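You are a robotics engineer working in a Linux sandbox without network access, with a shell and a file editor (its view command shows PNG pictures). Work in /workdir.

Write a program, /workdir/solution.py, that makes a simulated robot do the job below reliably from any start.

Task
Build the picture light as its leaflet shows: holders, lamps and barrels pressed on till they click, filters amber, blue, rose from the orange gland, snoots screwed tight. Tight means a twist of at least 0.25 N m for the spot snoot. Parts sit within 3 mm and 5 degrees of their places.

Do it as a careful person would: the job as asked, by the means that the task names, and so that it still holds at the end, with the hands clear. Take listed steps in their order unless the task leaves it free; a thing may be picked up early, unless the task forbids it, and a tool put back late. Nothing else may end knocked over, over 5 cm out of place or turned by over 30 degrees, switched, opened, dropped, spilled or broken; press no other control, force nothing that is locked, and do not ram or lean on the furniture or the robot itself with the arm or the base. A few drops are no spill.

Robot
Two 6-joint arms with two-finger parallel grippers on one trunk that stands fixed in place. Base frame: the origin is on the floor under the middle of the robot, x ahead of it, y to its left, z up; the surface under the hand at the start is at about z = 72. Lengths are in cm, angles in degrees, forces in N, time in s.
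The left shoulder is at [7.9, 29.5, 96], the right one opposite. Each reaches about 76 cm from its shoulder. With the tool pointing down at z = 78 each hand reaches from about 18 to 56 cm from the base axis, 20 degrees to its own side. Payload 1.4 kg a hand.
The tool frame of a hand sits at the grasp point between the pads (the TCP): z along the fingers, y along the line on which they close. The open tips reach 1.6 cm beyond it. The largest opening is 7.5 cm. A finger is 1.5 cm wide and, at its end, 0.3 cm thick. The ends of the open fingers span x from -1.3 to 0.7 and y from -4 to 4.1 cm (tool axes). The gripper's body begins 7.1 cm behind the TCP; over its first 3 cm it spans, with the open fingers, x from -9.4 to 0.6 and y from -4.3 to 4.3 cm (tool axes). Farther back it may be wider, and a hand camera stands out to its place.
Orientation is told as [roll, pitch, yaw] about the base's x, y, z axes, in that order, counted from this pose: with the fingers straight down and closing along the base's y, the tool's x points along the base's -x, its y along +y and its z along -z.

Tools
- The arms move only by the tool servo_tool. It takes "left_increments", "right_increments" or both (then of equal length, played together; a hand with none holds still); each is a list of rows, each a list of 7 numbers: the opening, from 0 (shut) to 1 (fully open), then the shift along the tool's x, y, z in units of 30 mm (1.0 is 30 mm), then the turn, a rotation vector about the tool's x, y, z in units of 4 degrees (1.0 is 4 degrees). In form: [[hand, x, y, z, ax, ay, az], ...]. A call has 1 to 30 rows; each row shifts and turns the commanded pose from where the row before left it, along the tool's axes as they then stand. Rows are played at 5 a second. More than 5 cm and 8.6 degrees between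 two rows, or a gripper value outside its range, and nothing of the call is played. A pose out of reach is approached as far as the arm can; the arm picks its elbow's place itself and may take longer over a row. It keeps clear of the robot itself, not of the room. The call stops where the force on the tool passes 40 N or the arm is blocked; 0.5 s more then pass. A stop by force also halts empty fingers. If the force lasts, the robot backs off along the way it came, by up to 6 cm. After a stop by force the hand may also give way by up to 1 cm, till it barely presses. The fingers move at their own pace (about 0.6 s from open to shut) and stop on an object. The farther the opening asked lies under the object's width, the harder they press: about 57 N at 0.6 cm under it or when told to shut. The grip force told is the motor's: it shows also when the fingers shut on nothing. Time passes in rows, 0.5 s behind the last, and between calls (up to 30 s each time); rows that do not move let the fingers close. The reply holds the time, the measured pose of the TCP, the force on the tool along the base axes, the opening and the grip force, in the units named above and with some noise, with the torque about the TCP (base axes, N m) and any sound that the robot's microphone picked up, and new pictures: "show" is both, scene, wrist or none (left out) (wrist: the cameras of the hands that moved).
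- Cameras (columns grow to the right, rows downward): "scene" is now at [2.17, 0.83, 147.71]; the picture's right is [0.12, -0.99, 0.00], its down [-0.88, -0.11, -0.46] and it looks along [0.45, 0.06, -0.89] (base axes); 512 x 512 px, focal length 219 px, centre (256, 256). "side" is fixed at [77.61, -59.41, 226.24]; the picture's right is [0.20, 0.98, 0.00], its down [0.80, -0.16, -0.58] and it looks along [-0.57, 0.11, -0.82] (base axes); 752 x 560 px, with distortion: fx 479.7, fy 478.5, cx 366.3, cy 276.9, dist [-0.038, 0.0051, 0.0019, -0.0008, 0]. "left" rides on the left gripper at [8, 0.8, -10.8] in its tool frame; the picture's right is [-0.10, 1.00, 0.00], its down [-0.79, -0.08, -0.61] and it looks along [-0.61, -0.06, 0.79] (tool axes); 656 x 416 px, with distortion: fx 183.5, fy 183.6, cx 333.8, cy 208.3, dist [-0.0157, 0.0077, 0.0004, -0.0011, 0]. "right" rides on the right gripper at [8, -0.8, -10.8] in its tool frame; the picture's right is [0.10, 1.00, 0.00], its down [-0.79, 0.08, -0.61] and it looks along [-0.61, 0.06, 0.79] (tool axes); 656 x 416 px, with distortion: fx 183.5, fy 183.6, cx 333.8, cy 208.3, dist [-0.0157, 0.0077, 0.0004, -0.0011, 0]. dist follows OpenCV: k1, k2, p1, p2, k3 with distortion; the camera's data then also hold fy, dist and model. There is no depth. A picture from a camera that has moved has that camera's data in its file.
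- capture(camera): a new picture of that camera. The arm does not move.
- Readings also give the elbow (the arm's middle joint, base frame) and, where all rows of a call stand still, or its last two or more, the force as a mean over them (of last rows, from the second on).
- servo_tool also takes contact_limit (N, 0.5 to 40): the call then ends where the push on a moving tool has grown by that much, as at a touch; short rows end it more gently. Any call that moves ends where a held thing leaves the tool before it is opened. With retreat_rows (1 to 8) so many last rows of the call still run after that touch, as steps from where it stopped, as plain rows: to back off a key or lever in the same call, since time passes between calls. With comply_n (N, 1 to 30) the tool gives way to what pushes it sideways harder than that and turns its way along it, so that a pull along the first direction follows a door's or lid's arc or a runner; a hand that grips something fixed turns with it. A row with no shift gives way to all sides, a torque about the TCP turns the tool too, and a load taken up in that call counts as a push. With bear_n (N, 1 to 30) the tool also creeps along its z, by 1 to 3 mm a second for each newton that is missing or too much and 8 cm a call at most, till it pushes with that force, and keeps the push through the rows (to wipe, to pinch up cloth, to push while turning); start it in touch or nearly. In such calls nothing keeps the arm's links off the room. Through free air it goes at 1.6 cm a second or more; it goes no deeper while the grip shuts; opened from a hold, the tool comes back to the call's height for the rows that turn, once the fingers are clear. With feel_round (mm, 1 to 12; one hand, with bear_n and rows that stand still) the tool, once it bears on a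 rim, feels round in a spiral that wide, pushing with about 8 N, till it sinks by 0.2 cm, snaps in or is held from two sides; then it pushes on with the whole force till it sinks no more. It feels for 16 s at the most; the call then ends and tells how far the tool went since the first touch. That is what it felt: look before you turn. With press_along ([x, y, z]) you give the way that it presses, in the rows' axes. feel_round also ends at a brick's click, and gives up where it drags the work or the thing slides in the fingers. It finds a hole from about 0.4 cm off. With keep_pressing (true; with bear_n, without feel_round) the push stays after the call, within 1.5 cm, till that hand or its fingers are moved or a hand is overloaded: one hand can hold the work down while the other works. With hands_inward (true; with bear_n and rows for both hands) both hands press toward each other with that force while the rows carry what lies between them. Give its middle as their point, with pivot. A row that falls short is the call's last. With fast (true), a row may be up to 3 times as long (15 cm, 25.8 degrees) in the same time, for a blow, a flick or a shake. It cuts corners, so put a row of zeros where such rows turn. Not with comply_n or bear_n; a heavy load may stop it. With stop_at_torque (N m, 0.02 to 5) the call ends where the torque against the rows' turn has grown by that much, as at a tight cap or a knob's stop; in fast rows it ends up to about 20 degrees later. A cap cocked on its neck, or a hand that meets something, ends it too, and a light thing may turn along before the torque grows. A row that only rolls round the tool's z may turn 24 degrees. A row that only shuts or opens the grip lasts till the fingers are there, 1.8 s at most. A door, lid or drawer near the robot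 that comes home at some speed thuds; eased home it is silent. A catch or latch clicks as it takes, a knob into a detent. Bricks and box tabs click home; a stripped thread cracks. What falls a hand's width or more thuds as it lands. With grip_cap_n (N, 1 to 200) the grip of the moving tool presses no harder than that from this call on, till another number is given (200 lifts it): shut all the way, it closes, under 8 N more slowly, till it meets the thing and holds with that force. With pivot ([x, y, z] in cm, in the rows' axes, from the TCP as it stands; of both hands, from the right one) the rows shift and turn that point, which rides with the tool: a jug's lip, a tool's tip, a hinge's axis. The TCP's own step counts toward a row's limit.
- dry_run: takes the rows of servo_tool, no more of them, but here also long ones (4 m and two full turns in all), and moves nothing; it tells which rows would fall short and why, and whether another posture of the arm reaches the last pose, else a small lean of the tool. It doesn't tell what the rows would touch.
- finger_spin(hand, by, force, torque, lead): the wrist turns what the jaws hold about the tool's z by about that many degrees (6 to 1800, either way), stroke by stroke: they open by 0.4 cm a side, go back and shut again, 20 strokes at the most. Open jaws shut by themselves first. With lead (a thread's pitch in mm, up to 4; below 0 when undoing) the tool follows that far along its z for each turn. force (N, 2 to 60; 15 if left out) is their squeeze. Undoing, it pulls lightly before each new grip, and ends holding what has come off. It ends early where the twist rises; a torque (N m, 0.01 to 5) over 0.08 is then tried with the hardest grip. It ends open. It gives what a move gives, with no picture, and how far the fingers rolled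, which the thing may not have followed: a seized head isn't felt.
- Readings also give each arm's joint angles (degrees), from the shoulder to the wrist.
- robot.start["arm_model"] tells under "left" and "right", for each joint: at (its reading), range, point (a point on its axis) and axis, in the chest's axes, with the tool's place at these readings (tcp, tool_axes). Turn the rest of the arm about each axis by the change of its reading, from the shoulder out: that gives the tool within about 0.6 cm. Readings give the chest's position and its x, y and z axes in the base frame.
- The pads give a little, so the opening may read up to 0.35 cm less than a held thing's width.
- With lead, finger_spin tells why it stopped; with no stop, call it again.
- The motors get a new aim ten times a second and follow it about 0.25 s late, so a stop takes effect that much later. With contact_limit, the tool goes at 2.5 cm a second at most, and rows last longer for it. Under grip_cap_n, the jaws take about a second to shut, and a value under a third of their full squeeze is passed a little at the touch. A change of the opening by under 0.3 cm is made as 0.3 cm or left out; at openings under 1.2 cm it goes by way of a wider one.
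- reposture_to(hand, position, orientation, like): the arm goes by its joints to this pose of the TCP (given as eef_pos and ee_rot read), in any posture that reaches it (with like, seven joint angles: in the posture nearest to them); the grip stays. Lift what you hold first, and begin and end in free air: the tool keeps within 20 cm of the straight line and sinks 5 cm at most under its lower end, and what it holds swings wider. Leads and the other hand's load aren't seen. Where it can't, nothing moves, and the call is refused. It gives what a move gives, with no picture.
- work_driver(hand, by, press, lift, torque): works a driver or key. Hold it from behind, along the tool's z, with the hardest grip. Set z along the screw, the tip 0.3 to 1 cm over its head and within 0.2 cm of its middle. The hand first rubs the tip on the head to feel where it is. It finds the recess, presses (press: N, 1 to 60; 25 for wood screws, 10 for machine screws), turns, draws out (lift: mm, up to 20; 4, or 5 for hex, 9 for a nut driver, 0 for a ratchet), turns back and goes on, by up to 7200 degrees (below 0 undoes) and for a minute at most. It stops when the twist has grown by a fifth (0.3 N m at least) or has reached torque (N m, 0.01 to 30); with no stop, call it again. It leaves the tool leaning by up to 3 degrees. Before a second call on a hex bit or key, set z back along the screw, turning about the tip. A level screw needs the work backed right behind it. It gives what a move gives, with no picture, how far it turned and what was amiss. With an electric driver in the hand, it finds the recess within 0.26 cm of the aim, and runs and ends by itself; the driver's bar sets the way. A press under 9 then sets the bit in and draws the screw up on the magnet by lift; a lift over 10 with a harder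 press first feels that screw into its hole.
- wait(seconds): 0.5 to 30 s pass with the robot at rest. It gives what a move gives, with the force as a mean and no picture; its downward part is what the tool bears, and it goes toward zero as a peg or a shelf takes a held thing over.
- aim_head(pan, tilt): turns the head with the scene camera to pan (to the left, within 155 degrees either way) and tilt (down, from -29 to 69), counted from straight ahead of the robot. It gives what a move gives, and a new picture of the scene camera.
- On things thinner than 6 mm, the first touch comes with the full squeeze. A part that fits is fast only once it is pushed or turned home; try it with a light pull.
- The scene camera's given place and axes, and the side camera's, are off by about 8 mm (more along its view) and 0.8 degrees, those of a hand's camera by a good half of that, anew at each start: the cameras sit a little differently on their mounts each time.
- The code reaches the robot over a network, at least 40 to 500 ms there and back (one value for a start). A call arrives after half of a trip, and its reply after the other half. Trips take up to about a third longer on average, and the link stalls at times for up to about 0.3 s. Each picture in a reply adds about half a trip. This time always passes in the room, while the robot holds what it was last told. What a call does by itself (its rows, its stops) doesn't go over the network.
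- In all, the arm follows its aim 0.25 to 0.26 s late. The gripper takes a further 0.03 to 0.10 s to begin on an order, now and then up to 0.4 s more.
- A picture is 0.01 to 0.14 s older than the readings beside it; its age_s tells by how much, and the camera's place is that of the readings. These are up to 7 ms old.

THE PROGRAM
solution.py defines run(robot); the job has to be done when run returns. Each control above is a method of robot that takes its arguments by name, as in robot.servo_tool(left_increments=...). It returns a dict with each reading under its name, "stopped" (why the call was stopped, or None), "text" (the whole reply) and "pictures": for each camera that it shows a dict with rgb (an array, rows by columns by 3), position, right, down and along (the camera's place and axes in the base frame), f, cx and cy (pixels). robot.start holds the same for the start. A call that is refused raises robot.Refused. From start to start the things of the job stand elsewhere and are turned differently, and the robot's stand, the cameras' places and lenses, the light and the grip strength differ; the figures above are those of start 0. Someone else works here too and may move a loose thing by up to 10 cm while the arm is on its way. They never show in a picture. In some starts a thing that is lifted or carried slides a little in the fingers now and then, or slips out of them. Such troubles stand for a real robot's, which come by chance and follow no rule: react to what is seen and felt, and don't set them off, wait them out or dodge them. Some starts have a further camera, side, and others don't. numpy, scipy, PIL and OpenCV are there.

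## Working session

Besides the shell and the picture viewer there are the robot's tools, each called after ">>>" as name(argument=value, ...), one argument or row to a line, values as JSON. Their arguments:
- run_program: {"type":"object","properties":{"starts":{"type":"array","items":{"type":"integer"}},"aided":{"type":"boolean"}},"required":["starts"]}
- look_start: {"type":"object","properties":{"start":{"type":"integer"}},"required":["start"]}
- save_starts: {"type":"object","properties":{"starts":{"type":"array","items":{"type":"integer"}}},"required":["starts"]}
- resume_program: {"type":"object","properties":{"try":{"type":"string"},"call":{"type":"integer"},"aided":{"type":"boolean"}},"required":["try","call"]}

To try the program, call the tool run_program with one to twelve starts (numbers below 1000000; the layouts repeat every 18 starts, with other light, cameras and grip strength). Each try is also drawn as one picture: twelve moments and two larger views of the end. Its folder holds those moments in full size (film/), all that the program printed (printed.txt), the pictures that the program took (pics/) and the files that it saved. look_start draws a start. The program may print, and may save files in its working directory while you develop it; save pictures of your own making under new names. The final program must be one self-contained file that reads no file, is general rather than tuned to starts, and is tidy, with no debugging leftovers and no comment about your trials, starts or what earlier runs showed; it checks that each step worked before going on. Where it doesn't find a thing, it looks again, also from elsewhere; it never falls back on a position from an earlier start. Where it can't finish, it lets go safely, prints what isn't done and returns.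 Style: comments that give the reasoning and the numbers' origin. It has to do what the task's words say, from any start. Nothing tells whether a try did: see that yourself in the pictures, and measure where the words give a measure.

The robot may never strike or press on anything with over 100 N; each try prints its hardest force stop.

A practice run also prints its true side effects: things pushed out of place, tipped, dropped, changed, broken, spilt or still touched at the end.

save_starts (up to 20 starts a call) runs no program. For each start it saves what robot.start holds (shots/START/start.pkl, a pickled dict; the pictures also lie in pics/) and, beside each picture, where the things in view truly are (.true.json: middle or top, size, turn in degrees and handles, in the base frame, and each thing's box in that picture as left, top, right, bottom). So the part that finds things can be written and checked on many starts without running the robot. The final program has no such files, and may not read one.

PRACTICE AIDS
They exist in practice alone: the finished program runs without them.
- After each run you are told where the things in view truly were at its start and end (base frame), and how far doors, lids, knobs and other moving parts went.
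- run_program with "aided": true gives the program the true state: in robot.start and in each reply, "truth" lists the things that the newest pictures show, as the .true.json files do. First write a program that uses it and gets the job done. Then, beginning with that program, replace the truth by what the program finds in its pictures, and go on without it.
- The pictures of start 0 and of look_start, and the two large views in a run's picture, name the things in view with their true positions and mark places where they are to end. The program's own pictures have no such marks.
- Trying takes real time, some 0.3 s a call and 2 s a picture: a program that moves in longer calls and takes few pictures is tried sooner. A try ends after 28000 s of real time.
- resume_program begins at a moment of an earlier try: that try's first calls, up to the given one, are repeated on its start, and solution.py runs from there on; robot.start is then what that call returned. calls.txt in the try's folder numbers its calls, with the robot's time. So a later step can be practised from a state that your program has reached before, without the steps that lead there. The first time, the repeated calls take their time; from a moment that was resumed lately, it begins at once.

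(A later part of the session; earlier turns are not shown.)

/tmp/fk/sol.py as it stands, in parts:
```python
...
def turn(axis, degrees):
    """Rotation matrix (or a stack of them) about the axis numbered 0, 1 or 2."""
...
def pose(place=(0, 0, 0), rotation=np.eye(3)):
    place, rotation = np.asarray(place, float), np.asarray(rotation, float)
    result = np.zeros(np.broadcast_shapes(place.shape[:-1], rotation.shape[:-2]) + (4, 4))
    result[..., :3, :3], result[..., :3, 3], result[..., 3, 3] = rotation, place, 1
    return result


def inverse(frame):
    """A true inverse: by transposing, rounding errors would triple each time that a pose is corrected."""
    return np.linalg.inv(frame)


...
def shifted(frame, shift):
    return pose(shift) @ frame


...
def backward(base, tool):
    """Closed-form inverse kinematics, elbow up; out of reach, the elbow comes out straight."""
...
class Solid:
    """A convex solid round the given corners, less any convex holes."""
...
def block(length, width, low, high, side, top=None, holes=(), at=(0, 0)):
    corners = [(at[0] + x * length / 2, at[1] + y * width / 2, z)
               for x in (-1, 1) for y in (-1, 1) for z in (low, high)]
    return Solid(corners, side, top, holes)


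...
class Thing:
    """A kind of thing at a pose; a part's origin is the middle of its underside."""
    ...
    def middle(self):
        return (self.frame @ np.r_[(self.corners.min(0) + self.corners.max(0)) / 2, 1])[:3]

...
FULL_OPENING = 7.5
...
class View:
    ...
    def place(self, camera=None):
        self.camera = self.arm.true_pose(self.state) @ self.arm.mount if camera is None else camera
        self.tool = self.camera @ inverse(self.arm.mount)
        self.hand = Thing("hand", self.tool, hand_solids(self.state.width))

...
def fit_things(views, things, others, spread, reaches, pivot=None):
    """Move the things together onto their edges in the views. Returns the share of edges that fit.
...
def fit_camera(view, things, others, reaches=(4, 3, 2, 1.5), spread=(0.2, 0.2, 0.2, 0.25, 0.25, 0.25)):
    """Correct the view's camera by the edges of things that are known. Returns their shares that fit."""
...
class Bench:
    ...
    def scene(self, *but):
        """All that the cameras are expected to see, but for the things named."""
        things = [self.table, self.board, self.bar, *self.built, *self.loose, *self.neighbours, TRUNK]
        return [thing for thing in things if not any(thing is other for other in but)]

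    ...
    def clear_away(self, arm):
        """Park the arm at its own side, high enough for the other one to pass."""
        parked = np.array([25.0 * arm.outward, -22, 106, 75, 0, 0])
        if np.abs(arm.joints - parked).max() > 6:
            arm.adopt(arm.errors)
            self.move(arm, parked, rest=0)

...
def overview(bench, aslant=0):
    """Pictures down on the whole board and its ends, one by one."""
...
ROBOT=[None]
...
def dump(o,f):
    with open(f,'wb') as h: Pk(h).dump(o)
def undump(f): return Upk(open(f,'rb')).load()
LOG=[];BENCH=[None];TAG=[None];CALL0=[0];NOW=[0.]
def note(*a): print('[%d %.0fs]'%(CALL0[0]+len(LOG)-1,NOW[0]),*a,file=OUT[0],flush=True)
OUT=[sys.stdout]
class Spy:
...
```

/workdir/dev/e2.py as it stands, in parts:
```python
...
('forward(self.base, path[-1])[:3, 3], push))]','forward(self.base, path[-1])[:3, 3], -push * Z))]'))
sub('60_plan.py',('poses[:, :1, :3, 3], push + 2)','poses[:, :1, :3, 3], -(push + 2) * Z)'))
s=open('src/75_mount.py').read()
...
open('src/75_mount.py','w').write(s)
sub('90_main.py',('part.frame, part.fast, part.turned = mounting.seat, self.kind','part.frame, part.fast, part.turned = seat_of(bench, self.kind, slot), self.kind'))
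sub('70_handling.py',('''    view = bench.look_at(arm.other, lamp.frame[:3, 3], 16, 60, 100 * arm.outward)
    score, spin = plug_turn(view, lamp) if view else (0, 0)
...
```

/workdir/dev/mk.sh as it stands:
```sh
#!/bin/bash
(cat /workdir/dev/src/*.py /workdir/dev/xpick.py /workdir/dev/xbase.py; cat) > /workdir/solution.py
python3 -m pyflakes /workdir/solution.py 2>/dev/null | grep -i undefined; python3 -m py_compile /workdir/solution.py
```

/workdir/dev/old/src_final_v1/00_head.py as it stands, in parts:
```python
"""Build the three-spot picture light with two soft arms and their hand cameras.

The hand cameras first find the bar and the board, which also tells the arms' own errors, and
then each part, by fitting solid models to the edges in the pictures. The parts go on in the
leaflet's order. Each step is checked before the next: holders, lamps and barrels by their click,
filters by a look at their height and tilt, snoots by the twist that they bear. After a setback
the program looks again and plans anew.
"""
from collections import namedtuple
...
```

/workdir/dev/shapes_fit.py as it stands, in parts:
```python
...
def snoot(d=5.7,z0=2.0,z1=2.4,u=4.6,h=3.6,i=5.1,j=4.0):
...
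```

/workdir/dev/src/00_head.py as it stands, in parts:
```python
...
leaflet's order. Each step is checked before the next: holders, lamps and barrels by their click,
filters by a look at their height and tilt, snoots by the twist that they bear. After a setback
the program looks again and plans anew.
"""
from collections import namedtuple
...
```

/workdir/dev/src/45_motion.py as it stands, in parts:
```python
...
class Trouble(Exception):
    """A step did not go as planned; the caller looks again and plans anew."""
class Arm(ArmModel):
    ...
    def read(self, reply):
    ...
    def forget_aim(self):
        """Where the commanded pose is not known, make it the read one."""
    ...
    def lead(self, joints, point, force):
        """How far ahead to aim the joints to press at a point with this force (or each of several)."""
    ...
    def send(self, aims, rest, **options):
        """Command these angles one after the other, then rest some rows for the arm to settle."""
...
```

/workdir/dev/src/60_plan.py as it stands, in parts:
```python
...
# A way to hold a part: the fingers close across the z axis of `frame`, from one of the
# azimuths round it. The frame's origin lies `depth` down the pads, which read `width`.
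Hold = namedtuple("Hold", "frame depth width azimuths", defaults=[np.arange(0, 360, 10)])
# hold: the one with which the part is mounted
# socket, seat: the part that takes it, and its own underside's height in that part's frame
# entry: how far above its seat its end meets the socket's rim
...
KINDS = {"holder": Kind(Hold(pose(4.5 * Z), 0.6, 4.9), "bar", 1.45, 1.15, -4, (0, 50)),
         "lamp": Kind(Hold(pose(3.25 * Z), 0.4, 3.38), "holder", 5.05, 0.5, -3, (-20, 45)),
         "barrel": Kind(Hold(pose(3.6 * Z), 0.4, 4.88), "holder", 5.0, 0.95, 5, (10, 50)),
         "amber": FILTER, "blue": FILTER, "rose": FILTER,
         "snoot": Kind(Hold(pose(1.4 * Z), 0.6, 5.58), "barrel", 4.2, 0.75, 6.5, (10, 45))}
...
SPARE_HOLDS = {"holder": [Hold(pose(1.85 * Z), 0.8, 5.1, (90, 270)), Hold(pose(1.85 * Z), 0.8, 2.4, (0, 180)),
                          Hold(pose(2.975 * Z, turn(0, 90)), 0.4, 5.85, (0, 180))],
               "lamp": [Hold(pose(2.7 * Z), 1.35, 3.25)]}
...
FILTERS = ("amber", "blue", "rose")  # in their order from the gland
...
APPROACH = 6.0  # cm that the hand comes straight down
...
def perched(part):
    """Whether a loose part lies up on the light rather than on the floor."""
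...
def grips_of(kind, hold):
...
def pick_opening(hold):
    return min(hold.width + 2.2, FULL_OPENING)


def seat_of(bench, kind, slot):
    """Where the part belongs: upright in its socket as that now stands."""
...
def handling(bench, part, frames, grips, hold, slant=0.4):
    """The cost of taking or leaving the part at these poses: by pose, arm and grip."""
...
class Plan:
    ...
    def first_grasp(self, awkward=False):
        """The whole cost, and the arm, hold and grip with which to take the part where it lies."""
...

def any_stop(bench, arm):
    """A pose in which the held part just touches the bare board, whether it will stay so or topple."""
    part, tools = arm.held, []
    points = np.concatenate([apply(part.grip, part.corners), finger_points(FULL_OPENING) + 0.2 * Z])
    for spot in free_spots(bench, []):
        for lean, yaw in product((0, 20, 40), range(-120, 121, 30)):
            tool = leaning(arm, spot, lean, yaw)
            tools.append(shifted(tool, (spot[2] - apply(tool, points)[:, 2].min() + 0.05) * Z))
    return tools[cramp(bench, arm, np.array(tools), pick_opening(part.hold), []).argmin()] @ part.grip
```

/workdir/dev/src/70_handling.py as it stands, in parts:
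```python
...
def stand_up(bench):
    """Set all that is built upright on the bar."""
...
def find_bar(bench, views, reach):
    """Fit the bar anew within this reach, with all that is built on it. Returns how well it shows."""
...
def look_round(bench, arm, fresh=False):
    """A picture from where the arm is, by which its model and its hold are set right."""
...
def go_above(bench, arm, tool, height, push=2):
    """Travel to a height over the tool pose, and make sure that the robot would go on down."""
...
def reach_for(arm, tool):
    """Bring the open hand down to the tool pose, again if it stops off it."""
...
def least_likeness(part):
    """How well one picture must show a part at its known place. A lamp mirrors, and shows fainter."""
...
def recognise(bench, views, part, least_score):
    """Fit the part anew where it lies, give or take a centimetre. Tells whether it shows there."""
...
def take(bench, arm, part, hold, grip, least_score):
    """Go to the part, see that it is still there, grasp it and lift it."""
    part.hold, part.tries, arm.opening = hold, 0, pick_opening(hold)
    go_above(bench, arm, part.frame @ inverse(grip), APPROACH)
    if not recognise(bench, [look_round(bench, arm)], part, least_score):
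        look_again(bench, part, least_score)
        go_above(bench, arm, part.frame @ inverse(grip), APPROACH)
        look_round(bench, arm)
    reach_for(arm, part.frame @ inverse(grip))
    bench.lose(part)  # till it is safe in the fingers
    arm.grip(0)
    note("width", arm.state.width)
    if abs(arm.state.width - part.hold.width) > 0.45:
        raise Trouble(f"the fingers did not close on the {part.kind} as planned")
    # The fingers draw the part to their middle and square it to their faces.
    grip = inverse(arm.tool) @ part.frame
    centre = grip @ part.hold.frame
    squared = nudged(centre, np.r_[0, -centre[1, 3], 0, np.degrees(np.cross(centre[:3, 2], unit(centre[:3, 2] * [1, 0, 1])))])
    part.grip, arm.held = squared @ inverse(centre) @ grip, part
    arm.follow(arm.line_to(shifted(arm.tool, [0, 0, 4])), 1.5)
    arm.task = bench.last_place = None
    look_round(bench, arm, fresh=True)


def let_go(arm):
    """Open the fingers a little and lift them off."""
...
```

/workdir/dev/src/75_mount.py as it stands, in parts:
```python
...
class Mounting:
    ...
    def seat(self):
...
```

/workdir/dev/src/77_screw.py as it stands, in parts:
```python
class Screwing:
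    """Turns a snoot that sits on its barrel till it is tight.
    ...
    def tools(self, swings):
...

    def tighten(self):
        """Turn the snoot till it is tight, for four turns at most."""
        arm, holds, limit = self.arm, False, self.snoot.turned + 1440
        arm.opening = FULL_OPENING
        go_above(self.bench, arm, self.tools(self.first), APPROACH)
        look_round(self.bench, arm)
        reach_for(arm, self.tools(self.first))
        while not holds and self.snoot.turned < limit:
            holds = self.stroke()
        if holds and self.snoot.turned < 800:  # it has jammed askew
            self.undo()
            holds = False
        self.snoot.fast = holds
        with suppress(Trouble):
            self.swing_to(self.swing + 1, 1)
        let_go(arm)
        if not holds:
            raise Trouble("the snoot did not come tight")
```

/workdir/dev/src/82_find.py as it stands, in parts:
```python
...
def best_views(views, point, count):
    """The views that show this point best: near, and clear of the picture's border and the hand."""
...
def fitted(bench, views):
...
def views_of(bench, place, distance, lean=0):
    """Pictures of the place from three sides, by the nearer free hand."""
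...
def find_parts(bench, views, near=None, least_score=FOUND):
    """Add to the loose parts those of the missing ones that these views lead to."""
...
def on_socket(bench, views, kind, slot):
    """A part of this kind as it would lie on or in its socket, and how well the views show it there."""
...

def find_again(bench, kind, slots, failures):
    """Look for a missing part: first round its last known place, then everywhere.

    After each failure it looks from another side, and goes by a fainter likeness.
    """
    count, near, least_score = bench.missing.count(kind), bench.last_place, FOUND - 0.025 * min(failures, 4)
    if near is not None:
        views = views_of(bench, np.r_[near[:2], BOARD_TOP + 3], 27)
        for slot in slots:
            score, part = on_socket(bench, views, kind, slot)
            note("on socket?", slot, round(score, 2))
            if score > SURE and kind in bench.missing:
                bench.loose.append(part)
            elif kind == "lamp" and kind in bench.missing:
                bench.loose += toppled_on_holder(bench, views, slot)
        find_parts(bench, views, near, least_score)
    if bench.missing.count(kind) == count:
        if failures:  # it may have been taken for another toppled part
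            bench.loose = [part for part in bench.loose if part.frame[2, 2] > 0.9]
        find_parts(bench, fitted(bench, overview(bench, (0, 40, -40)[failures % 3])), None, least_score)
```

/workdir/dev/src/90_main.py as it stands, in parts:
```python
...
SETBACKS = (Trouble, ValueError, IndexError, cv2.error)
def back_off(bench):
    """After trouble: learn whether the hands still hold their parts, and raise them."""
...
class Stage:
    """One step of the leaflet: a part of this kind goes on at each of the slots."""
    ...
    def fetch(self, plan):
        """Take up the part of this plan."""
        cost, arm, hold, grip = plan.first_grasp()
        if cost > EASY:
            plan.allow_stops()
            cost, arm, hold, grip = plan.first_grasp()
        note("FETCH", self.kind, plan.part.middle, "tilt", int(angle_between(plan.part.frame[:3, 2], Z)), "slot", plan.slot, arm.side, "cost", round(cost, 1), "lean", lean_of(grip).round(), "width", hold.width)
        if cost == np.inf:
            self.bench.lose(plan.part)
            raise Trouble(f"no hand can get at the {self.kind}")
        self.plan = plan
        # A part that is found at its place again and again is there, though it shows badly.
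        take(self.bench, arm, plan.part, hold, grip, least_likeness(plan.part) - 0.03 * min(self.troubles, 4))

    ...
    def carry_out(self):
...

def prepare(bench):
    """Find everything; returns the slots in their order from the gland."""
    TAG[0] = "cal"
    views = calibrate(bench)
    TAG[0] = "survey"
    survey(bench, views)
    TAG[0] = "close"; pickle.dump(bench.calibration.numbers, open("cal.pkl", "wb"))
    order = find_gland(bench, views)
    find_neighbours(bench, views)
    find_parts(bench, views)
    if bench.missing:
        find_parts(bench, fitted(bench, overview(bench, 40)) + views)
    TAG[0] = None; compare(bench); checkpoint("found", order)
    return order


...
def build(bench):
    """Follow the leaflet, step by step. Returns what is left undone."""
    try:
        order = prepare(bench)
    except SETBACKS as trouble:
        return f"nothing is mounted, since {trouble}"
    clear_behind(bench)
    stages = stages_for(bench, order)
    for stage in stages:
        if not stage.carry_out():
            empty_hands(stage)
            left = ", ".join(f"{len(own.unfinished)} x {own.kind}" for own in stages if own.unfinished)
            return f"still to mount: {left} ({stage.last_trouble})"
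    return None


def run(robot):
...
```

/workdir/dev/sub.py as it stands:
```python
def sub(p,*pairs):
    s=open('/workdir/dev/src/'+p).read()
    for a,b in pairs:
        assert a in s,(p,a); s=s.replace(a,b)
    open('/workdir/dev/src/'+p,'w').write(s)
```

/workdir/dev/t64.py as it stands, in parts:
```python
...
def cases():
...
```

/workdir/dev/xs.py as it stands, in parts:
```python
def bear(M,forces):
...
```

```bash
cd /workdir; cat > dev/edit1.py <<'EOF'
exec(open('/workdir/dev/sub.py').read())
sub('82_find.py',
('''def find_again(bench, kind, slots, failures):
''','''def refit_loose(bench, views, parts):
    """Fit these parts anew, since one that was pushed aside masks what lies next to it. Returns those that are gone."""
    seen = [(part, best_views(views, part.middle, 4)) for part in parts if not perched(part)]
    return [part for part, own in seen if len(own) > 1 and not recognise(bench, own, part, least_likeness(part))]


def find_again(bench, kind, slots, failures):
'''),
('''        for slot in slots:
            score, part = on_socket(bench, views, kind, slot)
            note("on socket?"''','''        refit_loose(bench, views, [part for part in bench.loose if np.linalg.norm((part.middle - near)[:2]) < 12])
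        for slot in slots:
            score, part = on_socket(bench, views, kind, slot)
            note("on socket?"'''),
('''        if failures:  # it may have been taken for another toppled part
            bench.loose = [part for part in bench.loose if part.frame[2, 2] > 0.9]
        find_parts(bench, fitted(bench, overview(bench, (0, 40, -40)[failures % 3])), None, least_score)
''','''        views = fitted(bench, overview(bench, (0, 40, -40)[failures % 3]))
        if failures:  # it may have been taken for another toppled part, or lie where another one was
            gone = refit_loose(bench, views, bench.loose)
            bench.loose = [part for part in bench.loose if part.frame[2, 2] > 0.9 and part not in gone]
        find_parts(bench, views, None, least_score)
'''))
sub('60_plan.py',
('''# azimuths round it. The frame's origin lies `depth` down the pads, which read `width`.
Hold = namedtuple("Hold", "frame depth width azimuths", defaults=[np.arange(0, 360, 10)])
''','''# azimuths round it. The frame's origin lies `depth` down the pads, which read `width`.
# They come opened by `play` more than that, and turned off square by `skew` about the vertical.
Hold = namedtuple("Hold", "frame depth width azimuths play skew", defaults=[np.arange(0, 360, 10), 2.2, 0])
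'''),
('''    return min(hold.width + 2.2, FULL_OPENING)
''','''    return min(hold.width + hold.play, FULL_OPENING)


def as_gripped(part, hold):
    """The loose part's pose once the closing fingers have turned it square to them."""
    centre = (part.frame @ hold.frame)[:3, 3]
    return pose(centre, turn(2, hold.skew)) @ pose(-centre) @ part.frame
'''),
('''def any_stop(bench, arm):
''','''def cramped_grasp(bench, part):
    """The cost, arm, hold and grip of a last way to draw a part out of a corner: with the fingertips, hardly open."""
    options = []
    for usual, skew in product([KINDS[part.kind].hold, *SPARE_HOLDS.get(part.kind, [])], (0, -12, 12, -24, 24)):
        hold = usual._replace(depth=max(usual.depth, 1.2), play=1.4 + abs(skew) / 30, skew=skew)
        grips = grips_of(part.kind, hold)
        # The open fingers must clear the part itself too, so it counts among the things in the way.
        costs = handling(bench, None, as_gripped(part, hold)[None], grips, hold)[0] + (skew / 20)**2
        side, k = np.unravel_index(costs.argmin(), costs.shape)
        options.append((costs.min(), bench.arms[side], hold, grips[k]))
    return min(options, key=lambda option: option[0])


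def any_stop(bench, arm):
'''))
sub('70_handling.py',
('''    go_above(bench, arm, part.frame @ inverse(grip), APPROACH)
    if not recognise''','''    go_above(bench, arm, as_gripped(part, hold) @ inverse(grip), APPROACH)
    if not recognise'''),
('''        go_above(bench, arm, part.frame @ inverse(grip), APPROACH)
        look_round(bench, arm)
    reach_for(arm, part.frame @ inverse(grip))
''','''        go_above(bench, arm, as_gripped(part, hold) @ inverse(grip), APPROACH)
        look_round(bench, arm)
    reach_for(arm, as_gripped(part, hold) @ inverse(grip))
'''),
('''    grip = inverse(arm.tool) @ part.frame
    centre''','''    grip = inverse(arm.tool) @ as_gripped(part, hold)
    centre'''))
sub('90_main.py',
('''            cost, arm, hold, grip = plan.first_grasp()
        note("FETCH"''','''            cost, arm, hold, grip = plan.first_grasp()
        if cost == np.inf:
            cost, arm, hold, grip = cramped_grasp(self.bench, plan.part)
        note("FETCH"'''))
EOF
python3 dev/edit1.py
cat > dev/t69.py <<'EOF'
exec(open('/workdir/dev/t64.py').read().rsplit("if __name__",1)[0])
L=list(cases());B=undump('/workdir/runs/049_start151/off2.ck');L=[(151,B,B.loose[-1])]+L
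SLIM=[Solid([(x,y,z) for x in (-21.6,21.6) for y,z in ((-0.2,-1.2),(16.3,26.2),(30,26.2),(30,-1.2))],UNKNOWN)]
for n,B,p in L[int(sys.argv[1])::2]:
    o=[];keep=B.around
    for slim in (0,1):
        if slim: B.around=[Thing('leaflet',t.frame,SLIM) if t.kind=='leaflet' else t for t in keep]
        c,a,h,g=cramped_grasp(B,p);o.append('%.1f %s w%.1f s%d'%(c,a.side,h.width,h.skew) if c<np.inf else 'inf')
    B.around=keep
    print(n,p.kind,p.middle.round(0),o,flush=True)
EOF
nproc; (time python3 dev/t69.py 0) > /tmp/a0 2>&1 & python3 dev/t69.py 1 > /tmp/a1 2>&1; wait; cat /tmp/a0 /tmp/a1
```

```text
2
151 holder [ 66. -38.  74.] ['2.5 right w5.1 s12', '2.3 right w5.1 s12']
0 holder [42. -8. 75.] ['4.1 right w4.9 s-12', '4.1 right w4.9 s-12']
2 lamp [66. -2. 74.] ['inf', 'inf']
4 lamp [52.  7. 75.] ['4.1 left w3.2 s0', '4.1 left w3.2 s0']
8 holder [ 18. -12.  75.] ['inf', 'inf']
8 lamp [13. 24. 73.] ['inf', 'inf']
8 snoot [41. 58. 74.] ['inf', 'inf']
10 snoot [18. 42. 75.] ['4.6 left w5.6 s-24', '4.6 left w5.6 s-24']
10 lamp [18. 36. 74.] ['inf', 'inf']
10 holder [ 49. -21.  75.] ['2.3 right w4.9 s0', '2.3 right w4.9 s0']
14 lamp [52. 46. 73.] ['12.2 left w3.2 s-24', '12.2 left w3.2 s-24']
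14 snoot [41. 46. 74.] ['3.5 left w5.6 s0', '3.5 left w5.6 s0']
16 holder [ 63. -39.  75.] ['inf', 'inf']
3 lamp [35.  9. 75.] ['3.5 right w3.4 s-24', '3.5 right w3.4 s-24']
5 snoot [42. 46. 74.] ['3.5 left w5.6 s0', '3.5 left w5.6 s0']
7 holder [ 66. -42.  74.] ['6.8 right w4.9 s24', '6.8 right w4.9 s24']
7 holder [ 67. -43.  75.] ['2.6 right w5.8 s0', '2.6 right w5.8 s0']
9 lamp [70.  7. 73.] ['inf', 'inf']
9 snoot [72. 25. 74.] ['2.8 left w5.6 s0', '2.8 left w5.6 s0']
15 lamp [29.  5. 75.] ['6.4 right w3.2 s-24', '6.4 right w3.2 s-24']

real	2m18.501s
user	2m25.972s
sys	0m3.153s
0 snoot [18. 40. 75.] ['3.9 left w5.6 s-12', '3.9 left w5.6 s-12']
0 lamp [21. 12. 75.] ['5.3 left w3.2 s24', '5.3 left w3.2 s24']
2 barrel [ 65. -30.  75.] ['3.8 right w4.9 s12', '3.8 right w4.9 s12']
6 barrel [ 45. -23.  76.] ['3.7 right w4.9 s-12', '3.7 right w4.9 s-12']
8 lamp [15. 22. 73.] ['inf', 'inf']
8 barrel [ 43. -39.  75.] ['2.6 right w4.9 s0', '2.6 right w4.9 s0']
8 barrel [42.  2. 76.] ['inf', 'inf']
10 lamp [16. 39. 73.] ['inf', 'inf']
10 snoot [41. 45. 76.] ['2.0 left w5.6 s-12', '2.0 left w5.6 s-12']
14 lamp [60. 37. 73.] ['3.8 left w3.4 s-12', '3.8 left w3.4 s-12']
14 snoot [41. 46. 75.] ['inf', 'inf']
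16 holder [ 49. -11.  75.] ['3.7 right w4.9 s24', '3.7 right w4.9 s24']
1 lamp [20. 20. 73.] ['inf', 'inf']
3 snoot [49. 42. 75.] ['2.3 left w5.6 s-12', '2.3 left w5.6 s-12']
7 lamp [45.  1. 75.] ['inf', 'inf']
7 holder [ 70. -40.  74.] ['inf', 'inf']
9 holder [ 48. -16.  75.] ['2.5 left w5.1 s0', '2.5 left w5.1 s0']
9 barrel [68.  4. 76.] ['inf', 'inf']
13 barrel [ 20. -23.  76.] ['inf', 'inf']
15 snoot [45. 42. 74.] ['2.4 left w5.6 s12', '2.4 left w5.6 s12']
```

```bash
cd /workdir; cat > dev/edit2.py <<'EOF'
exec(open('/workdir/dev/sub.py').read())
sub('77_screw.py',
('''    def tighten(self):
        """Turn the snoot till it is tight, for four turns at most."""
        arm, holds, limit = self.arm, False, self.snoot.turned + 1440
        arm.opening = FULL_OPENING
        go_above(self.bench, arm, self.tools(self.first), APPROACH)
        look_round(self.bench, arm)
        reach_for(arm, self.tools(self.first))
''','''    def come_to(self, tool):
        self.arm.opening = FULL_OPENING
        go_above(self.bench, self.arm, tool, APPROACH)
        look_round(self.bench, self.arm)
        reach_for(self.arm, tool)

    def tighten(self):
        """Turn the snoot till it is tight, for four turns at most."""
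        arm, holds, limit = self.arm, False, self.snoot.turned + 1440
        self.come_to(self.tools(self.first))
'''),
('''            raise Trouble("the snoot did not come tight")
''','''            raise Trouble("the snoot did not come tight")

    def set_upright(self, offset):
        """Take the snoot, which stands this far off its axis, and rock its whole stack back onto its seat.

        A side force that circles and fades frees the holder from the wall of its slot. The push
        that seats it stays at 18 N, since the robot takes 24 N for a block.
        """
        arm, top, rows = self.arm, self.snoot.middle, np.arange(1, 29)[:, None]
        self.come_to(shifted(self.tools((self.first + self.last) / 2), offset))
        arm.grip(0)
        if abs(arm.state.width - self.HOLD.width) > 0.4:
            raise Trouble("the fingers did not close on the snoot")
        onset, down = np.minimum(rows / 4, 1), np.r_[np.minimum(rows[:24, 0] / 8, 1), 1, 1, 1, 1, 0.7, 0.4, 0.1]
        anchors = arm.state.joints + onset * (backward(arm.base, shifted(arm.tool, -offset)) - arm.joints)
        forces = 8 * onset * (1 - rows / 28) * (turn(2, 45 * rows[:, 0]) @ X) - 18 * np.minimum(rows / 8, 1) * Z
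        easing = anchors[-1] + np.outer([13, 7, 2], arm.lead(arm.joints, top, -Z))
        arm.send(anchors + arm.lead(arm.joints, top, forces), 2)
        arm.send(easing, 2)
        let_go(arm)


def offset_of_snoot(bench, slot):
    """How far the top of this slot's stack stands off the slot's axis. Three close pictures tell that to 1 mm."""
    stand_up(bench)
    stack = list(bench.stations[slot].values())
    views = views_of(bench, stack[-1].middle, 17, lean=25)
    if len(views) < 2:
        raise Trouble("the spot cannot be looked at")
    # Screwing may have slid the bar, so it is found anew on the board before the stack is judged by it.
    for view in views:
        view.place()
        fit_camera(view, [bench.board], bench.scene())
    find_bar(bench, views, 1.5)
    for view in views:
        fit_camera(view, [bench.bar], bench.scene())
    upright = stack[-1].middle
    fit_things(views, stack, bench.scene(), (0.05, 0.05, 0.04, 3, 3, 1.5), (8, 6, 4, 3, 2, 1.5), stack[0].frame @ pose(0.6 * Z))
    note("LEAN", slot, stack[-1].middle - upright)
    return (stack[-1].middle - upright) * [1, 1, 0]


def stands_upright(bench, slot):
    """See that a finished spot stands upright, and right it if not: screwing may lever a holder up on one side."""
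    for attempt in range(4):
        try:
            offset = offset_of_snoot(bench, slot)
            if np.linalg.norm(offset) < 0.2:  # the 3 mm allowed, less the pictures' error
                return True
            if attempt < 3:
                Screwing(bench, slot).set_upright(offset)
        except SETBACKS as trouble:
            print(f"Setback with a leaning spot: {trouble}.")
            back_off(bench)
    return False
'''))
sub('77_screw.py',('''        onset, down = np.minimum(rows / 4, 1), np.r_[np.minimum(rows[:24, 0] / 8, 1), 1, 1, 1, 1, 0.7, 0.4, 0.1]
''','''        onset = np.minimum(rows / 4, 1)
'''))
# stands_upright belongs with the job
s=open('/workdir/dev/src/77_screw.py').read()
i=s.index('def stands_upright');fn=s[i:];open('/workdir/dev/src/77_screw.py','w').write(s[:i].rstrip('\n')+'\n')
sub('90_main.py',
('''def prepare(bench):
''',fn+'''

def prepare(bench):
'''),
('''            return f"still to mount: {left} ({stage.last_trouble})"
    return None
''','''            return f"still to mount: {left} ({stage.last_trouble})"
    askew = [colour for colour, slot in zip(FILTERS, order) if not stands_upright(bench, slot)]
    return f"not seen to stand upright: the {' and the '.join(askew)} spot" if askew else None
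'''))
sub('00_head.py',
('''filters by a look at their height and tilt, snoots by the twist that they bear. After a setback
the program looks again and plans anew.
''','''filters by a look at their height and tilt, snoots by the twist that they bear. After a setback
the program looks again and plans anew. At the end it sees that each spot stands upright.
'''))
EOF
python3 dev/edit2.py; tail -50 dev/src/77_screw.py; cat > dev/t70.py <<'EOF'
exec(open('/workdir/dev/unaided.py').read())
B=undump('/workdir/runs/049_start151/off2.ck');print([(k,list(s)) for k,s in enumerate(B.stations)],[(p.kind,p.middle.round(0)) for p in B.loose],B.missing,B.order,[a.held for a in B.arms],B.bar.frame[:3,3])
EOF
python3 dev/t70.py; grep -v "^$" runs/049_start151/*.txt | grep -i "holder" | grep -v Setback | cut -c1-260 | head -20
```

```text
        while not holds and self.snoot.turned < limit:
            holds = self.stroke()
        if holds and self.snoot.turned < 800:  # it has jammed askew
            self.undo()
            holds = False
        self.snoot.fast = holds
        with suppress(Trouble):
            self.swing_to(self.swing + 1, 1)
        let_go(arm)
        if not holds:
            raise Trouble("the snoot did not come tight")

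    def set_upright(self, offset):
        """Take the snoot, which stands this far off its axis, and rock its whole stack back onto its seat.

        A side force that circles and fades frees the holder from the wall of its slot. The push
        that seats it stays at 18 N, since the robot takes 24 N for a block.
        """
        arm, top, rows = self.arm, self.snoot.middle, np.arange(1, 29)[:, None]
        self.come_to(shifted(self.tools((self.first + self.last) / 2), offset))
        arm.grip(0)
        if abs(arm.state.width - self.HOLD.width) > 0.4:
            raise Trouble("the fingers did not close on the snoot")
        onset = np.minimum(rows / 4, 1)
        anchors = arm.state.joints + onset * (backward(arm.base, shifted(arm.tool, -offset)) - arm.joints)
        forces = 8 * onset * (1 - rows / 28) * (turn(2, 45 * rows[:, 0]) @ X) - 18 * np.minimum(rows / 8, 1) * Z
        easing = anchors[-1] + np.outer([13, 7, 2], arm.lead(arm.joints, top, -Z))
        arm.send(anchors + arm.lead(arm.joints, top, forces), 2)
        arm.send(easing, 2)
        let_go(arm)


def offset_of_snoot(bench, slot):
    """How far the top of this slot's stack stands off the slot's axis. Three close pictures tell that to 1 mm."""
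    stand_up(bench)
    stack = list(bench.stations[slot].values())
    views = views_of(bench, stack[-1].middle, 17, lean=25)
    if len(views) < 2:
        raise Trouble("the spot cannot be looked at")
    # Screwing may have slid the bar, so it is found anew on the board before the stack is judged by it.
    for view in views:
        view.place()
        fit_camera(view, [bench.board], bench.scene())
    find_bar(bench, views, 1.5)
    for view in views:
        fit_camera(view, [bench.bar], bench.scene())
    upright = stack[-1].middle
    fit_things(views, stack, bench.scene(), (0.05, 0.05, 0.04, 3, 3, 1.5), (8, 6, 4, 3, 2, 1.5), stack[0].frame @ pose(0.6 * Z))
    note("LEAN", slot, stack[-1].middle - upright)
    return (stack[-1].middle - upright) * [1, 1, 0]
[(0, []), (1, ['holder']), (2, ['holder'])] [('rose', array([34.,  7., 74.])), ('snoot', array([42., 45., 75.])), ('snoot', array([34., 25., 75.])), ('amber', array([ 53., -18.,  74.])), ('lamp', array([43.,  0., 75.])), ('blue', array([ 62., -11.,  74.])), ('barrel', array([59.,  5., 76.])), ('snoot', array([61., 40., 75.])), ('lamp', array([41., 25., 75.])), ('barrel', array([ 64., -20.,  76.])), ('barrel', array([ 42., -14.,  76.])), ('holder', array([ 66., -38.,  74.]))] ['lamp'] [0, 1, 2] [None, None] [50.93  6.78 73.2 ]
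runs/049_start151/printed.txt:Not done: still to mount: 1 x holder, 3 x lamp, 3 x barrel, 1 x amber, 1 x blue, 1 x rose, 3 x snoot (no hand can get at the holder).
```

```bash
cd /workdir; cat > dev/x151.py <<'EOF'
def setup(robot):
    B=undump('/workdir/runs/049_start151/off2.ck');BENCH[0]=B
    for a in B.arms: a.robot=robot;a.read(robot.start);a.held=None
    for a in B.arms: a.forget_aim()
    for s in B.stations:
        for p in s.values(): p.fast=True
    return B
def run(robot):
    OUT[0]=open('out.txt','w');robot=ROBOT[0]=Spy(robot)
    try:
        B=setup(robot);note('done',Stage(B,'holder',B.order).carry_out())
    except Exception: traceback.print_exc(file=OUT[0])
    OUT[0].flush();pickle.dump(LOG,open('log.pkl','wb'))
EOF
cat dev/xdo.py dev/x151.py | dev/mk.sh
```

```text
(no output)
```

>>> resume_program(
  try="049_start151",
  call=195,
  aided=true,
)

```text
start 151: the program ran to its end; ended at 537 s after 67 calls; force stops 0; side effects: none; picture: runs/054_start151/film.png
truly, at the start (base frame, cm): ceiling bar middle [51.0, 5.9, 74.5], turned -90.0 degrees; amber filter middle [52.2, -20.2, 73.9], turned 117.0 degrees; blue filter middle [61.0, -12.8, 73.9], turned 77.0 degrees; rose filter middle [34.4, 5.8, 73.9], turned -33.0 degrees; lamp holder middle [43.5, -38.3, 73.9], turned -7.0 degrees; spot lamp middle [42.5, -1.5, 75.0], turned 112.0 degrees; spot barrel middle [41.2, -15.2, 75.7], turned 28.0 degrees; spot snoot middle [34.7, 24.1, 75.0], turned -101.0 degrees; lamp holder middle [39.9, -23.4, 76.2], turned -20.0 degrees; spot lamp middle [63.2, 29.1, 75.0], turned -93.0 degrees; spot barrel middle [58.6, 3.0, 75.7], turned -88.0 degrees; spot snoot middle [44.0, 43.8, 75.0], turned -109.0 degrees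; lamp holder middle [64.7, -38.9, 73.9], turned -97.0 degrees; spot lamp middle [42.0, 23.7, 75.0], turned -57.0 degrees; spot barrel middle [63.3, -22.5, 75.7], turned 78.0 degrees; spot snoot middle [62.3, 37.7, 75.0], turned -176.0 degrees
truly, at the end (base frame, cm): ceiling bar middle [51.0, 5.9, 74.5], turned -90.0 degrees; amber filter middle [52.2, -20.2, 73.9], turned 117.0 degrees; blue filter middle [61.0, -12.8, 73.9], turned 77.0 degrees; rose filter middle [34.4, 5.8, 73.9], turned -33.0 degrees; lamp holder middle [51.0, 5.0, 77.6], turned 89.0 degrees; spot lamp middle [42.5, -1.5, 75.0], turned 112.0 degrees; spot barrel middle [41.2, -15.2, 75.7], turned 28.0 degrees; spot snoot middle [34.7, 24.1, 75.0], turned -101.0 degrees; lamp holder middle [51.0, -6.0, 77.6], turned -90.0 degrees; spot lamp middle [63.2, 29.1, 75.0], turned -93.0 degrees; spot barrel middle [58.1, 8.4, 75.7], turned -87.0 degrees; spot snoot middle [44.0, 43.8, 75.0], turned -109.0 degrees; lamp holder middle [51.1, 16.0, 77.7], turned -90.0 degrees; spot lamp middle [42.0, 23.7, 75.0], turned -57.0 degrees; spot barrel middle [63.3, -22.5, 75.7], turned 78.0 degrees; spot snoot middle [62.3, 37.7, 75.0], turned -176.0 degrees
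```

```bash
cd /workdir; cut -c1-220 runs/054_start151/out.txt | head -70
```

```text
[2 382s] FETCH holder [ 66.06 -37.66  73.79] tilt 67 slot 0 right cost 2.5 lean 105.0 width 5.1
[6 396s] round [1.   0.82]
[6 396s] seen 1 0.6 [ 0.17  0.03 -0.12] [ 0.01 -0.01 -2.47]
[7 401s] reach [ 0.19 -0.1   0.32] step [ 0.    1.34  0.   -1.26 -0.   -0.  ] lag [ 0.5   1.41  0.27 -0.79 -1.   -0.57] lean [ 0.39 -2.54 -0.05]
[8 406s] reach [0.03 0.05 0.08] step [ 0.    1.17  0.   -1.1  -0.   -0.  ] lag [ 0.31  1.42 -0.07 -0.71 -0.62  0.07] lean [ 0.03 -2.13 -0.  ]
[9 408s] width 5.35
[11 410s] held holder [0.99 0.86] lean 106.2 moved [-0.14  0.13  0.16]
[11 410s] round [1.   0.71]
[11 410s] stop? 8.1 inf [37.97 12.82 74.03] 68
[16 420s] held holder [0.82 0.94] lean 107.9 moved [0.07 0.11 0.07]
[16 420s] round [0.74 0.91]
[17 424s] put down [-0.08 -0.12 -0.04]
[20 429s] round [0.82 0.97]
[20 429s] seen 1 0.78 [ 0.22  0.1  -0.13] [ 0.   -0.01  1.36]
[20 429s] CHECKPOINT n2 call 20
[20 429s] FETCH holder [39.1  15.38 75.01] tilt 67 slot 0 left cost 4.9 lean -65.0 width 4.9
[26 454s] round [1.   0.77]
[26 454s] seen 1 0.78 [-0.08 -0.3  -0.04] [ 0.23 -0.09  0.04]
[27 459s] reach [-0.15  0.11 -0.09] step [-0.03  2.39  0.   -1.81  0.    0.03] lag [-0.33  1.23 -0.32 -0.5   0.52  0.51] lean [-0.07 -0.39  0.14]
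[28 460s] width 4.91
[30 462s] held holder [0.98 0.91] lean -64.9 moved [0.   0.05 0.02]
[30 462s] round [0.98 0.82]
[30 462s] stop? 4.7 inf [51.47 44.17 74.03] 68
[35 473s] held holder [0.97 0.88] lean -64.8 moved [-0.    0.01  0.02]
[35 473s] round [1.   0.61]
[36 477s] put down [-0.07  0.08 -0.15]
[39 482s] round [1.  0.6]
[39 482s] seen 1 0.78 [-0.04  0.05 -0.07] [-0.04  0.02 -0.32]
[39 482s] FETCH holder [51.34 41.53 75.08] tilt 67 slot 0 left cost 1.8 lean 35.0 width 4.9
[43 489s] round [1.   0.85]
[43 489s] seen 1 0.75 [-0.13 -0.06 -0.06] [-0.1  -0.01 -0.1 ]
[44 494s] reach [-0.32  0.04 -0.15] step [-0.02  1.47  0.   -1.39 -0.    0.03] lag [-0.4   1.14 -0.13 -1.05  0.82  0.35] lean [-0.16  1.15  0.4 ]
[45 498s] reach [-0.22  0.01 -0.04] step [-0.02  1.31  0.   -1.24 -0.    0.02] lag [-0.04  1.21 -0.06 -1.13  0.8  -0.92] lean [-0.16  0.82  0.32]
[46 500s] width 4.92
[48 502s] held holder [0.84 0.76] lean 34.4 moved [-0.05  0.05  0.06]
[48 502s] round [1.   0.81]
[48 502s] MOUNT holder 0 cost 1.5 spin 180
[52 509s] held holder [0.98 0.88] lean 34.2 moved [-0.02  0.01  0.02]
[52 509s] bar 0.99
[52 509s] hover 0.64 sunk 0.3 in-area mm2 3.84 [0. 0. 0.]
[55 514s] held holder [0.92 0.84] lean 34.1 moved [-0.02 -0.02  0.01]
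[55 514s] bar 0.97
[60 524s] peck 0 aim [0. 0. 0.] reached [-1.09 -1.03  0.62] chance 0.1 
[61 526s] straight [-0.02 -0.23  0.  ] [-0.2  -0.07  0.9 ] [-3.43  2.11  5.66]
[62 528s] press 14 [-0.43 -0.03  0.52] [ 1.08 -0.29  9.47] False
[63 530s]   | servo_tool heard: snap
[63 530s]   | servo_tool stopped in row 5 (left hand): the arm was blocked; the commanded pose is now the measured one
[65 532s] press 22 [-0.14 -0.03  0.39] [ 0.6 -1.3  1. ] True
[65 532s] unloaded [-0.14 -0.03  0.39] [ 0.6 -1.3  1. ]
[67 537s] CHECKPOINT n3 call 67
[67 537s] done True
```

View /workdir/runs/054_start151/film.png

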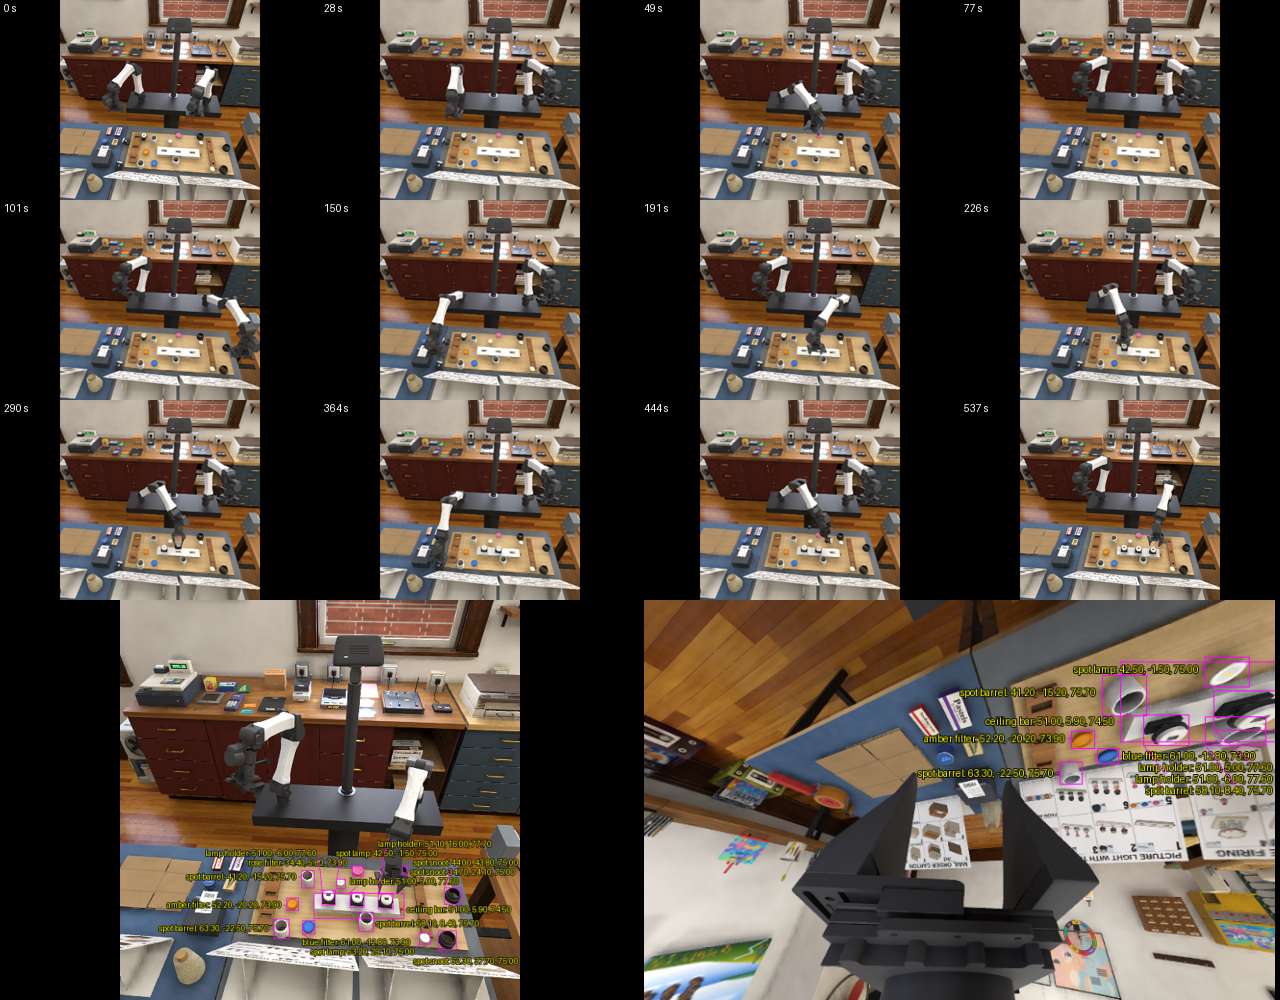

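```bash
cd /workdir; for d in $(ls runs | grep -v -E "^04[4-9]" ); do printf "%s %s %s | " $d $(stat -c %y runs/$d/film.png 2>/dev/null | cut -c12-16) "$(head -1 runs/$d/calls.txt 2>/dev/null | cut -c1-14)"; done | fold -w 220; echo
```

```text
002_start3   | 003_start0 00:00 1 1.6 s servo_ | 005_start0 00:00 1 2.4 s servo_ | 006_start0 00:00 1 2.0 s servo_ | 007_start0 00:00 1 0.1 s dry_ru | 008_start0 00:00 1 1.8 s servo_ | 010_start18 00:00 1 0.9 s repost | 
010_start19 00:00 1 0.9 s repost | 010_start20 00:00 1 0.9 s repost | 010_start21 00:00 1 0.9 s repost | 010_start22 00:00 1 1.0 s repost | 010_start23 00:00 1 0.9 s repost | 010_start24 00:00 1 0.8 s repost | 010_start2
5 00:00 1 0.8 s repost | 010_start26 00:00 1 0.8 s repost | 011_start27 00:00 1 0.8 s repost | 011_start28 00:00 1 0.8 s repost | 011_start29 00:00 1 0.8 s repost | 011_start30 00:00 1 0.9 s repost | 011_start31 00:00 1 
0.8 s repost | 011_start32 00:00 1 1.0 s repost | 011_start33 00:00 1 0.8 s repost | 011_start34 00:00 1 0.8 s repost | 011_start35 00:00 1 0.8 s repost | 012_start0 00:00 1 1.3 s repost | 013_start0 00:00 1 1.3 s repost
 | 014_start0 00:00 1 1.3 s repost | 015_start0 00:00 1 1.3 s repost | 016_start0 00:00 1 1.3 s repost | 017_start0 00:00 1 1.3 s repost | 018_start0 00:00 1 1.3 s repost | 019_start0 00:00 1 1.3 s repost | 020_start0 00
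:00 1 1.3 s repost | 021_start0 00:00 1 1.3 s repost | 022_start0 00:00 1 1.3 s repost | 023_start0 00:00 1 1.3 s repost | 024_start0 00:00 1 1.3 s repost | 025_start0 00:00 1 1.3 s repost | 026_start0 00:00 1 1.3 s repo
st | 027_start0 00:00 1 1.3 s repost | 028_start0 00:00 1 1.3 s repost | 029_start0 00:00 1 1.3 s repost | 030_start0 00:00 1 1.3 s repost | 031_start0 00:00 1 1.3 s repost | 032_start0 00:00 1 1.3 s repost | 033_start36
 00:00 1 0.8 s repost | 033_start37 00:00 1 0.8 s repost | 033_start38 00:00 1 0.8 s repost | 033_start39 00:00 1 0.8 s repost | 033_start40 00:00 1 1.0 s repost | 033_start41 00:00 1 0.8 s repost | 033_start42 00:00 1 0
.8 s repost | 033_start43 00:00 1 0.9 s repost | 033_start44 00:00 1 0.8 s repost | 034_start36 00:00 1 0.8 s repost | 035_start36 00:00 1 0.8 s repost | 036_start0 00:00 1 1.4 s repost | 036_start18 00:00 1 0.9 s repost
 | 036_start3 00:00 1 0.9 s repost | 037_start36 00:00 1 12.0 s dry_r | 038_start36 00:00 1 0.8 s repost | 039_start36 00:00 1 0.8 s repost | 040_start45 00:00 1 1.0 s repost | 040_start46 00:00 1 0.8 s repost | 040_star
t47 00:00 1 0.8 s repost | 040_start48 00:00 1 0.9 s repost | 040_start49 00:00 1 0.8 s repost | 040_start50 00:00 1 0.8 s repost | 040_start51 00:00 1 0.8 s repost | 040_start52 00:00 1 0.8 s repost | 040_start53 00:00 
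1 1.4 s repost | 041_start56 00:00 1 1.0 s repost | 041_start58 00:00 1 0.9 s repost | 041_start65 00:00 1 0.8 s repost | 041_start67 00:00 1 0.8 s repost | 041_start69 00:00 1 1.4 s repost | 042_start58 00:00 1 0.8 s re
post | 042_start65 00:00 1 0.8 s repost | 042_start67 00:00 1 0.8 s repost | 042_start69 00:00 1 1.4 s repost | 043_start72 00:00 1 1.0 s repost | 043_start73 00:00 1 0.8 s repost | 043_start74 00:00 1 0.9 s repost | 043
_start75 00:00 1 0.8 s repost | 043_start76 00:00 1 0.8 s repost | 043_start77 00:00 1 1.0 s repost | 043_start78 00:00 1 0.9 s repost | 043_start79 00:00 1 0.8 s repost | 043_start80 00:00 1 1.0 s repost | 043_start81 0
0:00 1 0.9 s repost | 043_start82 00:00 1 0.9 s repost | 043_start83 00:00 1 0.9 s repost | 051_start150 00:00 1 0.8 s repost | 052_start150 00:00 1 0.8 s repost | 053_start150 00:00 1 0.8 s repost | 054_start151 00:00 1
 0.9 s repost | 
```

```bash
cd /workdir; cat > dev/x150b.py <<'EOF'
def setup(robot):
    B=undump('/workdir/runs/049_start150/off.ck');BENCH[0]=B
    for a in B.arms: a.robot=robot;a.read(robot.start)
    for a in B.arms: a.forget_aim()
    B.loose=[]
    for k in KINDS:
        for s in ([FILTERS.index(k)] if k in FILTERS else range(3)):
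            p=B.stations[s][k]=Thing(k,seat_of(B,k,s));p.fast=True;p.turned=0
    return B
def run(robot):
    OUT[0]=open('out.txt','w');robot=ROBOT[0]=Spy(robot)
    try:
        B=setup(robot)
        for s in range(3): note('upright',s,stands_upright(B,s))
        for a in B.arms: B.clear_away(a)
    except Exception: traceback.print_exc(file=OUT[0])
    OUT[0].flush()
EOF
cat dev/xdo.py dev/x150b.py | dev/mk.sh
```

```text
(no output)
```

>>> resume_program(
  try="049_start150",
  call=1673,
  aided=true,
)

```text
start 150: the program ran to its end; ended at 3597 s after 53 calls; force stops 0; side effects: none; picture: runs/055_start150/film.png
truly, at the start (base frame, cm): ceiling bar middle [52.4, 0.2, 74.5], turned -90.0 degrees; amber filter middle [61.6, 0.6, 73.9], turned 171.0 degrees; blue filter middle [38.5, 10.0, 73.9], turned -108.0 degrees; rose filter middle [39.2, 29.7, 73.9], turned 13.0 degrees; lamp holder middle [40.3, -35.1, 76.3], turned -90.0 degrees; spot lamp middle [45.3, 19.2, 75.0], turned -11.0 degrees; spot barrel middle [40.4, -22.0, 75.7], turned 150.0 degrees; spot snoot middle [40.4, 40.2, 74.8], turned 71.0 degrees; lamp holder middle [49.4, -44.1, 73.9], turned -172.0 degrees; spot lamp middle [40.5, -0.7, 75.0], turned 15.0 degrees; spot barrel middle [49.9, -26.2, 75.7], turned -90.0 degrees; spot snoot middle [50.0, 33.8, 75.0], turned 180.0 degrees; lamp holder middle [65.5, -42.7, 74.3], turned -131.0 degrees; spot lamp middle [64.4, 18.2, 75.0], turned 33.0 degrees; spot barrel middle [37.4, -13.8, 75.7], turned 104.0 degrees; spot snoot middle [60.6, 36.0, 75.0], turned -140.0 degrees
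truly, at the end (base frame, cm): ceiling bar middle [51.9, 0.5, 74.5], turned -90.0 degrees; amber filter middle [51.9, 10.7, 84.7], turned 5.0 degrees; blue filter middle [51.9, -0.4, 84.7], turned -120.0 degrees; lamp holder middle [52.0, -11.4, 77.6], turned -91.0 degrees; spot barrel middle [51.9, -0.4, 82.1], turned -171.0 degrees; spot snoot middle [52.0, 10.6, 85.6], turned -17.0 degrees; lamp holder middle [51.9, -0.4, 77.6], turned -91.0 degrees; spot barrel middle [52.0, -11.4, 82.1], turned -83.0 degrees; spot snoot middle [52.0, -11.4, 85.6], turned 116.0 degrees; lamp holder middle [51.9, 10.6, 77.6], turned -90.0 degrees; spot barrel middle [51.9, 10.6, 82.1], turned 42.0 degrees; spot snoot middle [52.0, -0.4, 85.6], turned 179.0 degrees; bag sealer cord middle [41.4, 63.7, 86.4]; pastel box middle [39.0, -52.3, 73.1], turned -2.0 degrees; sealing wax box middle [39.0, -60.8, 73.0], turned 3.0 degrees; fern stamp middle [50.0, -52.3, 73.2], turned -94.0 degrees
```

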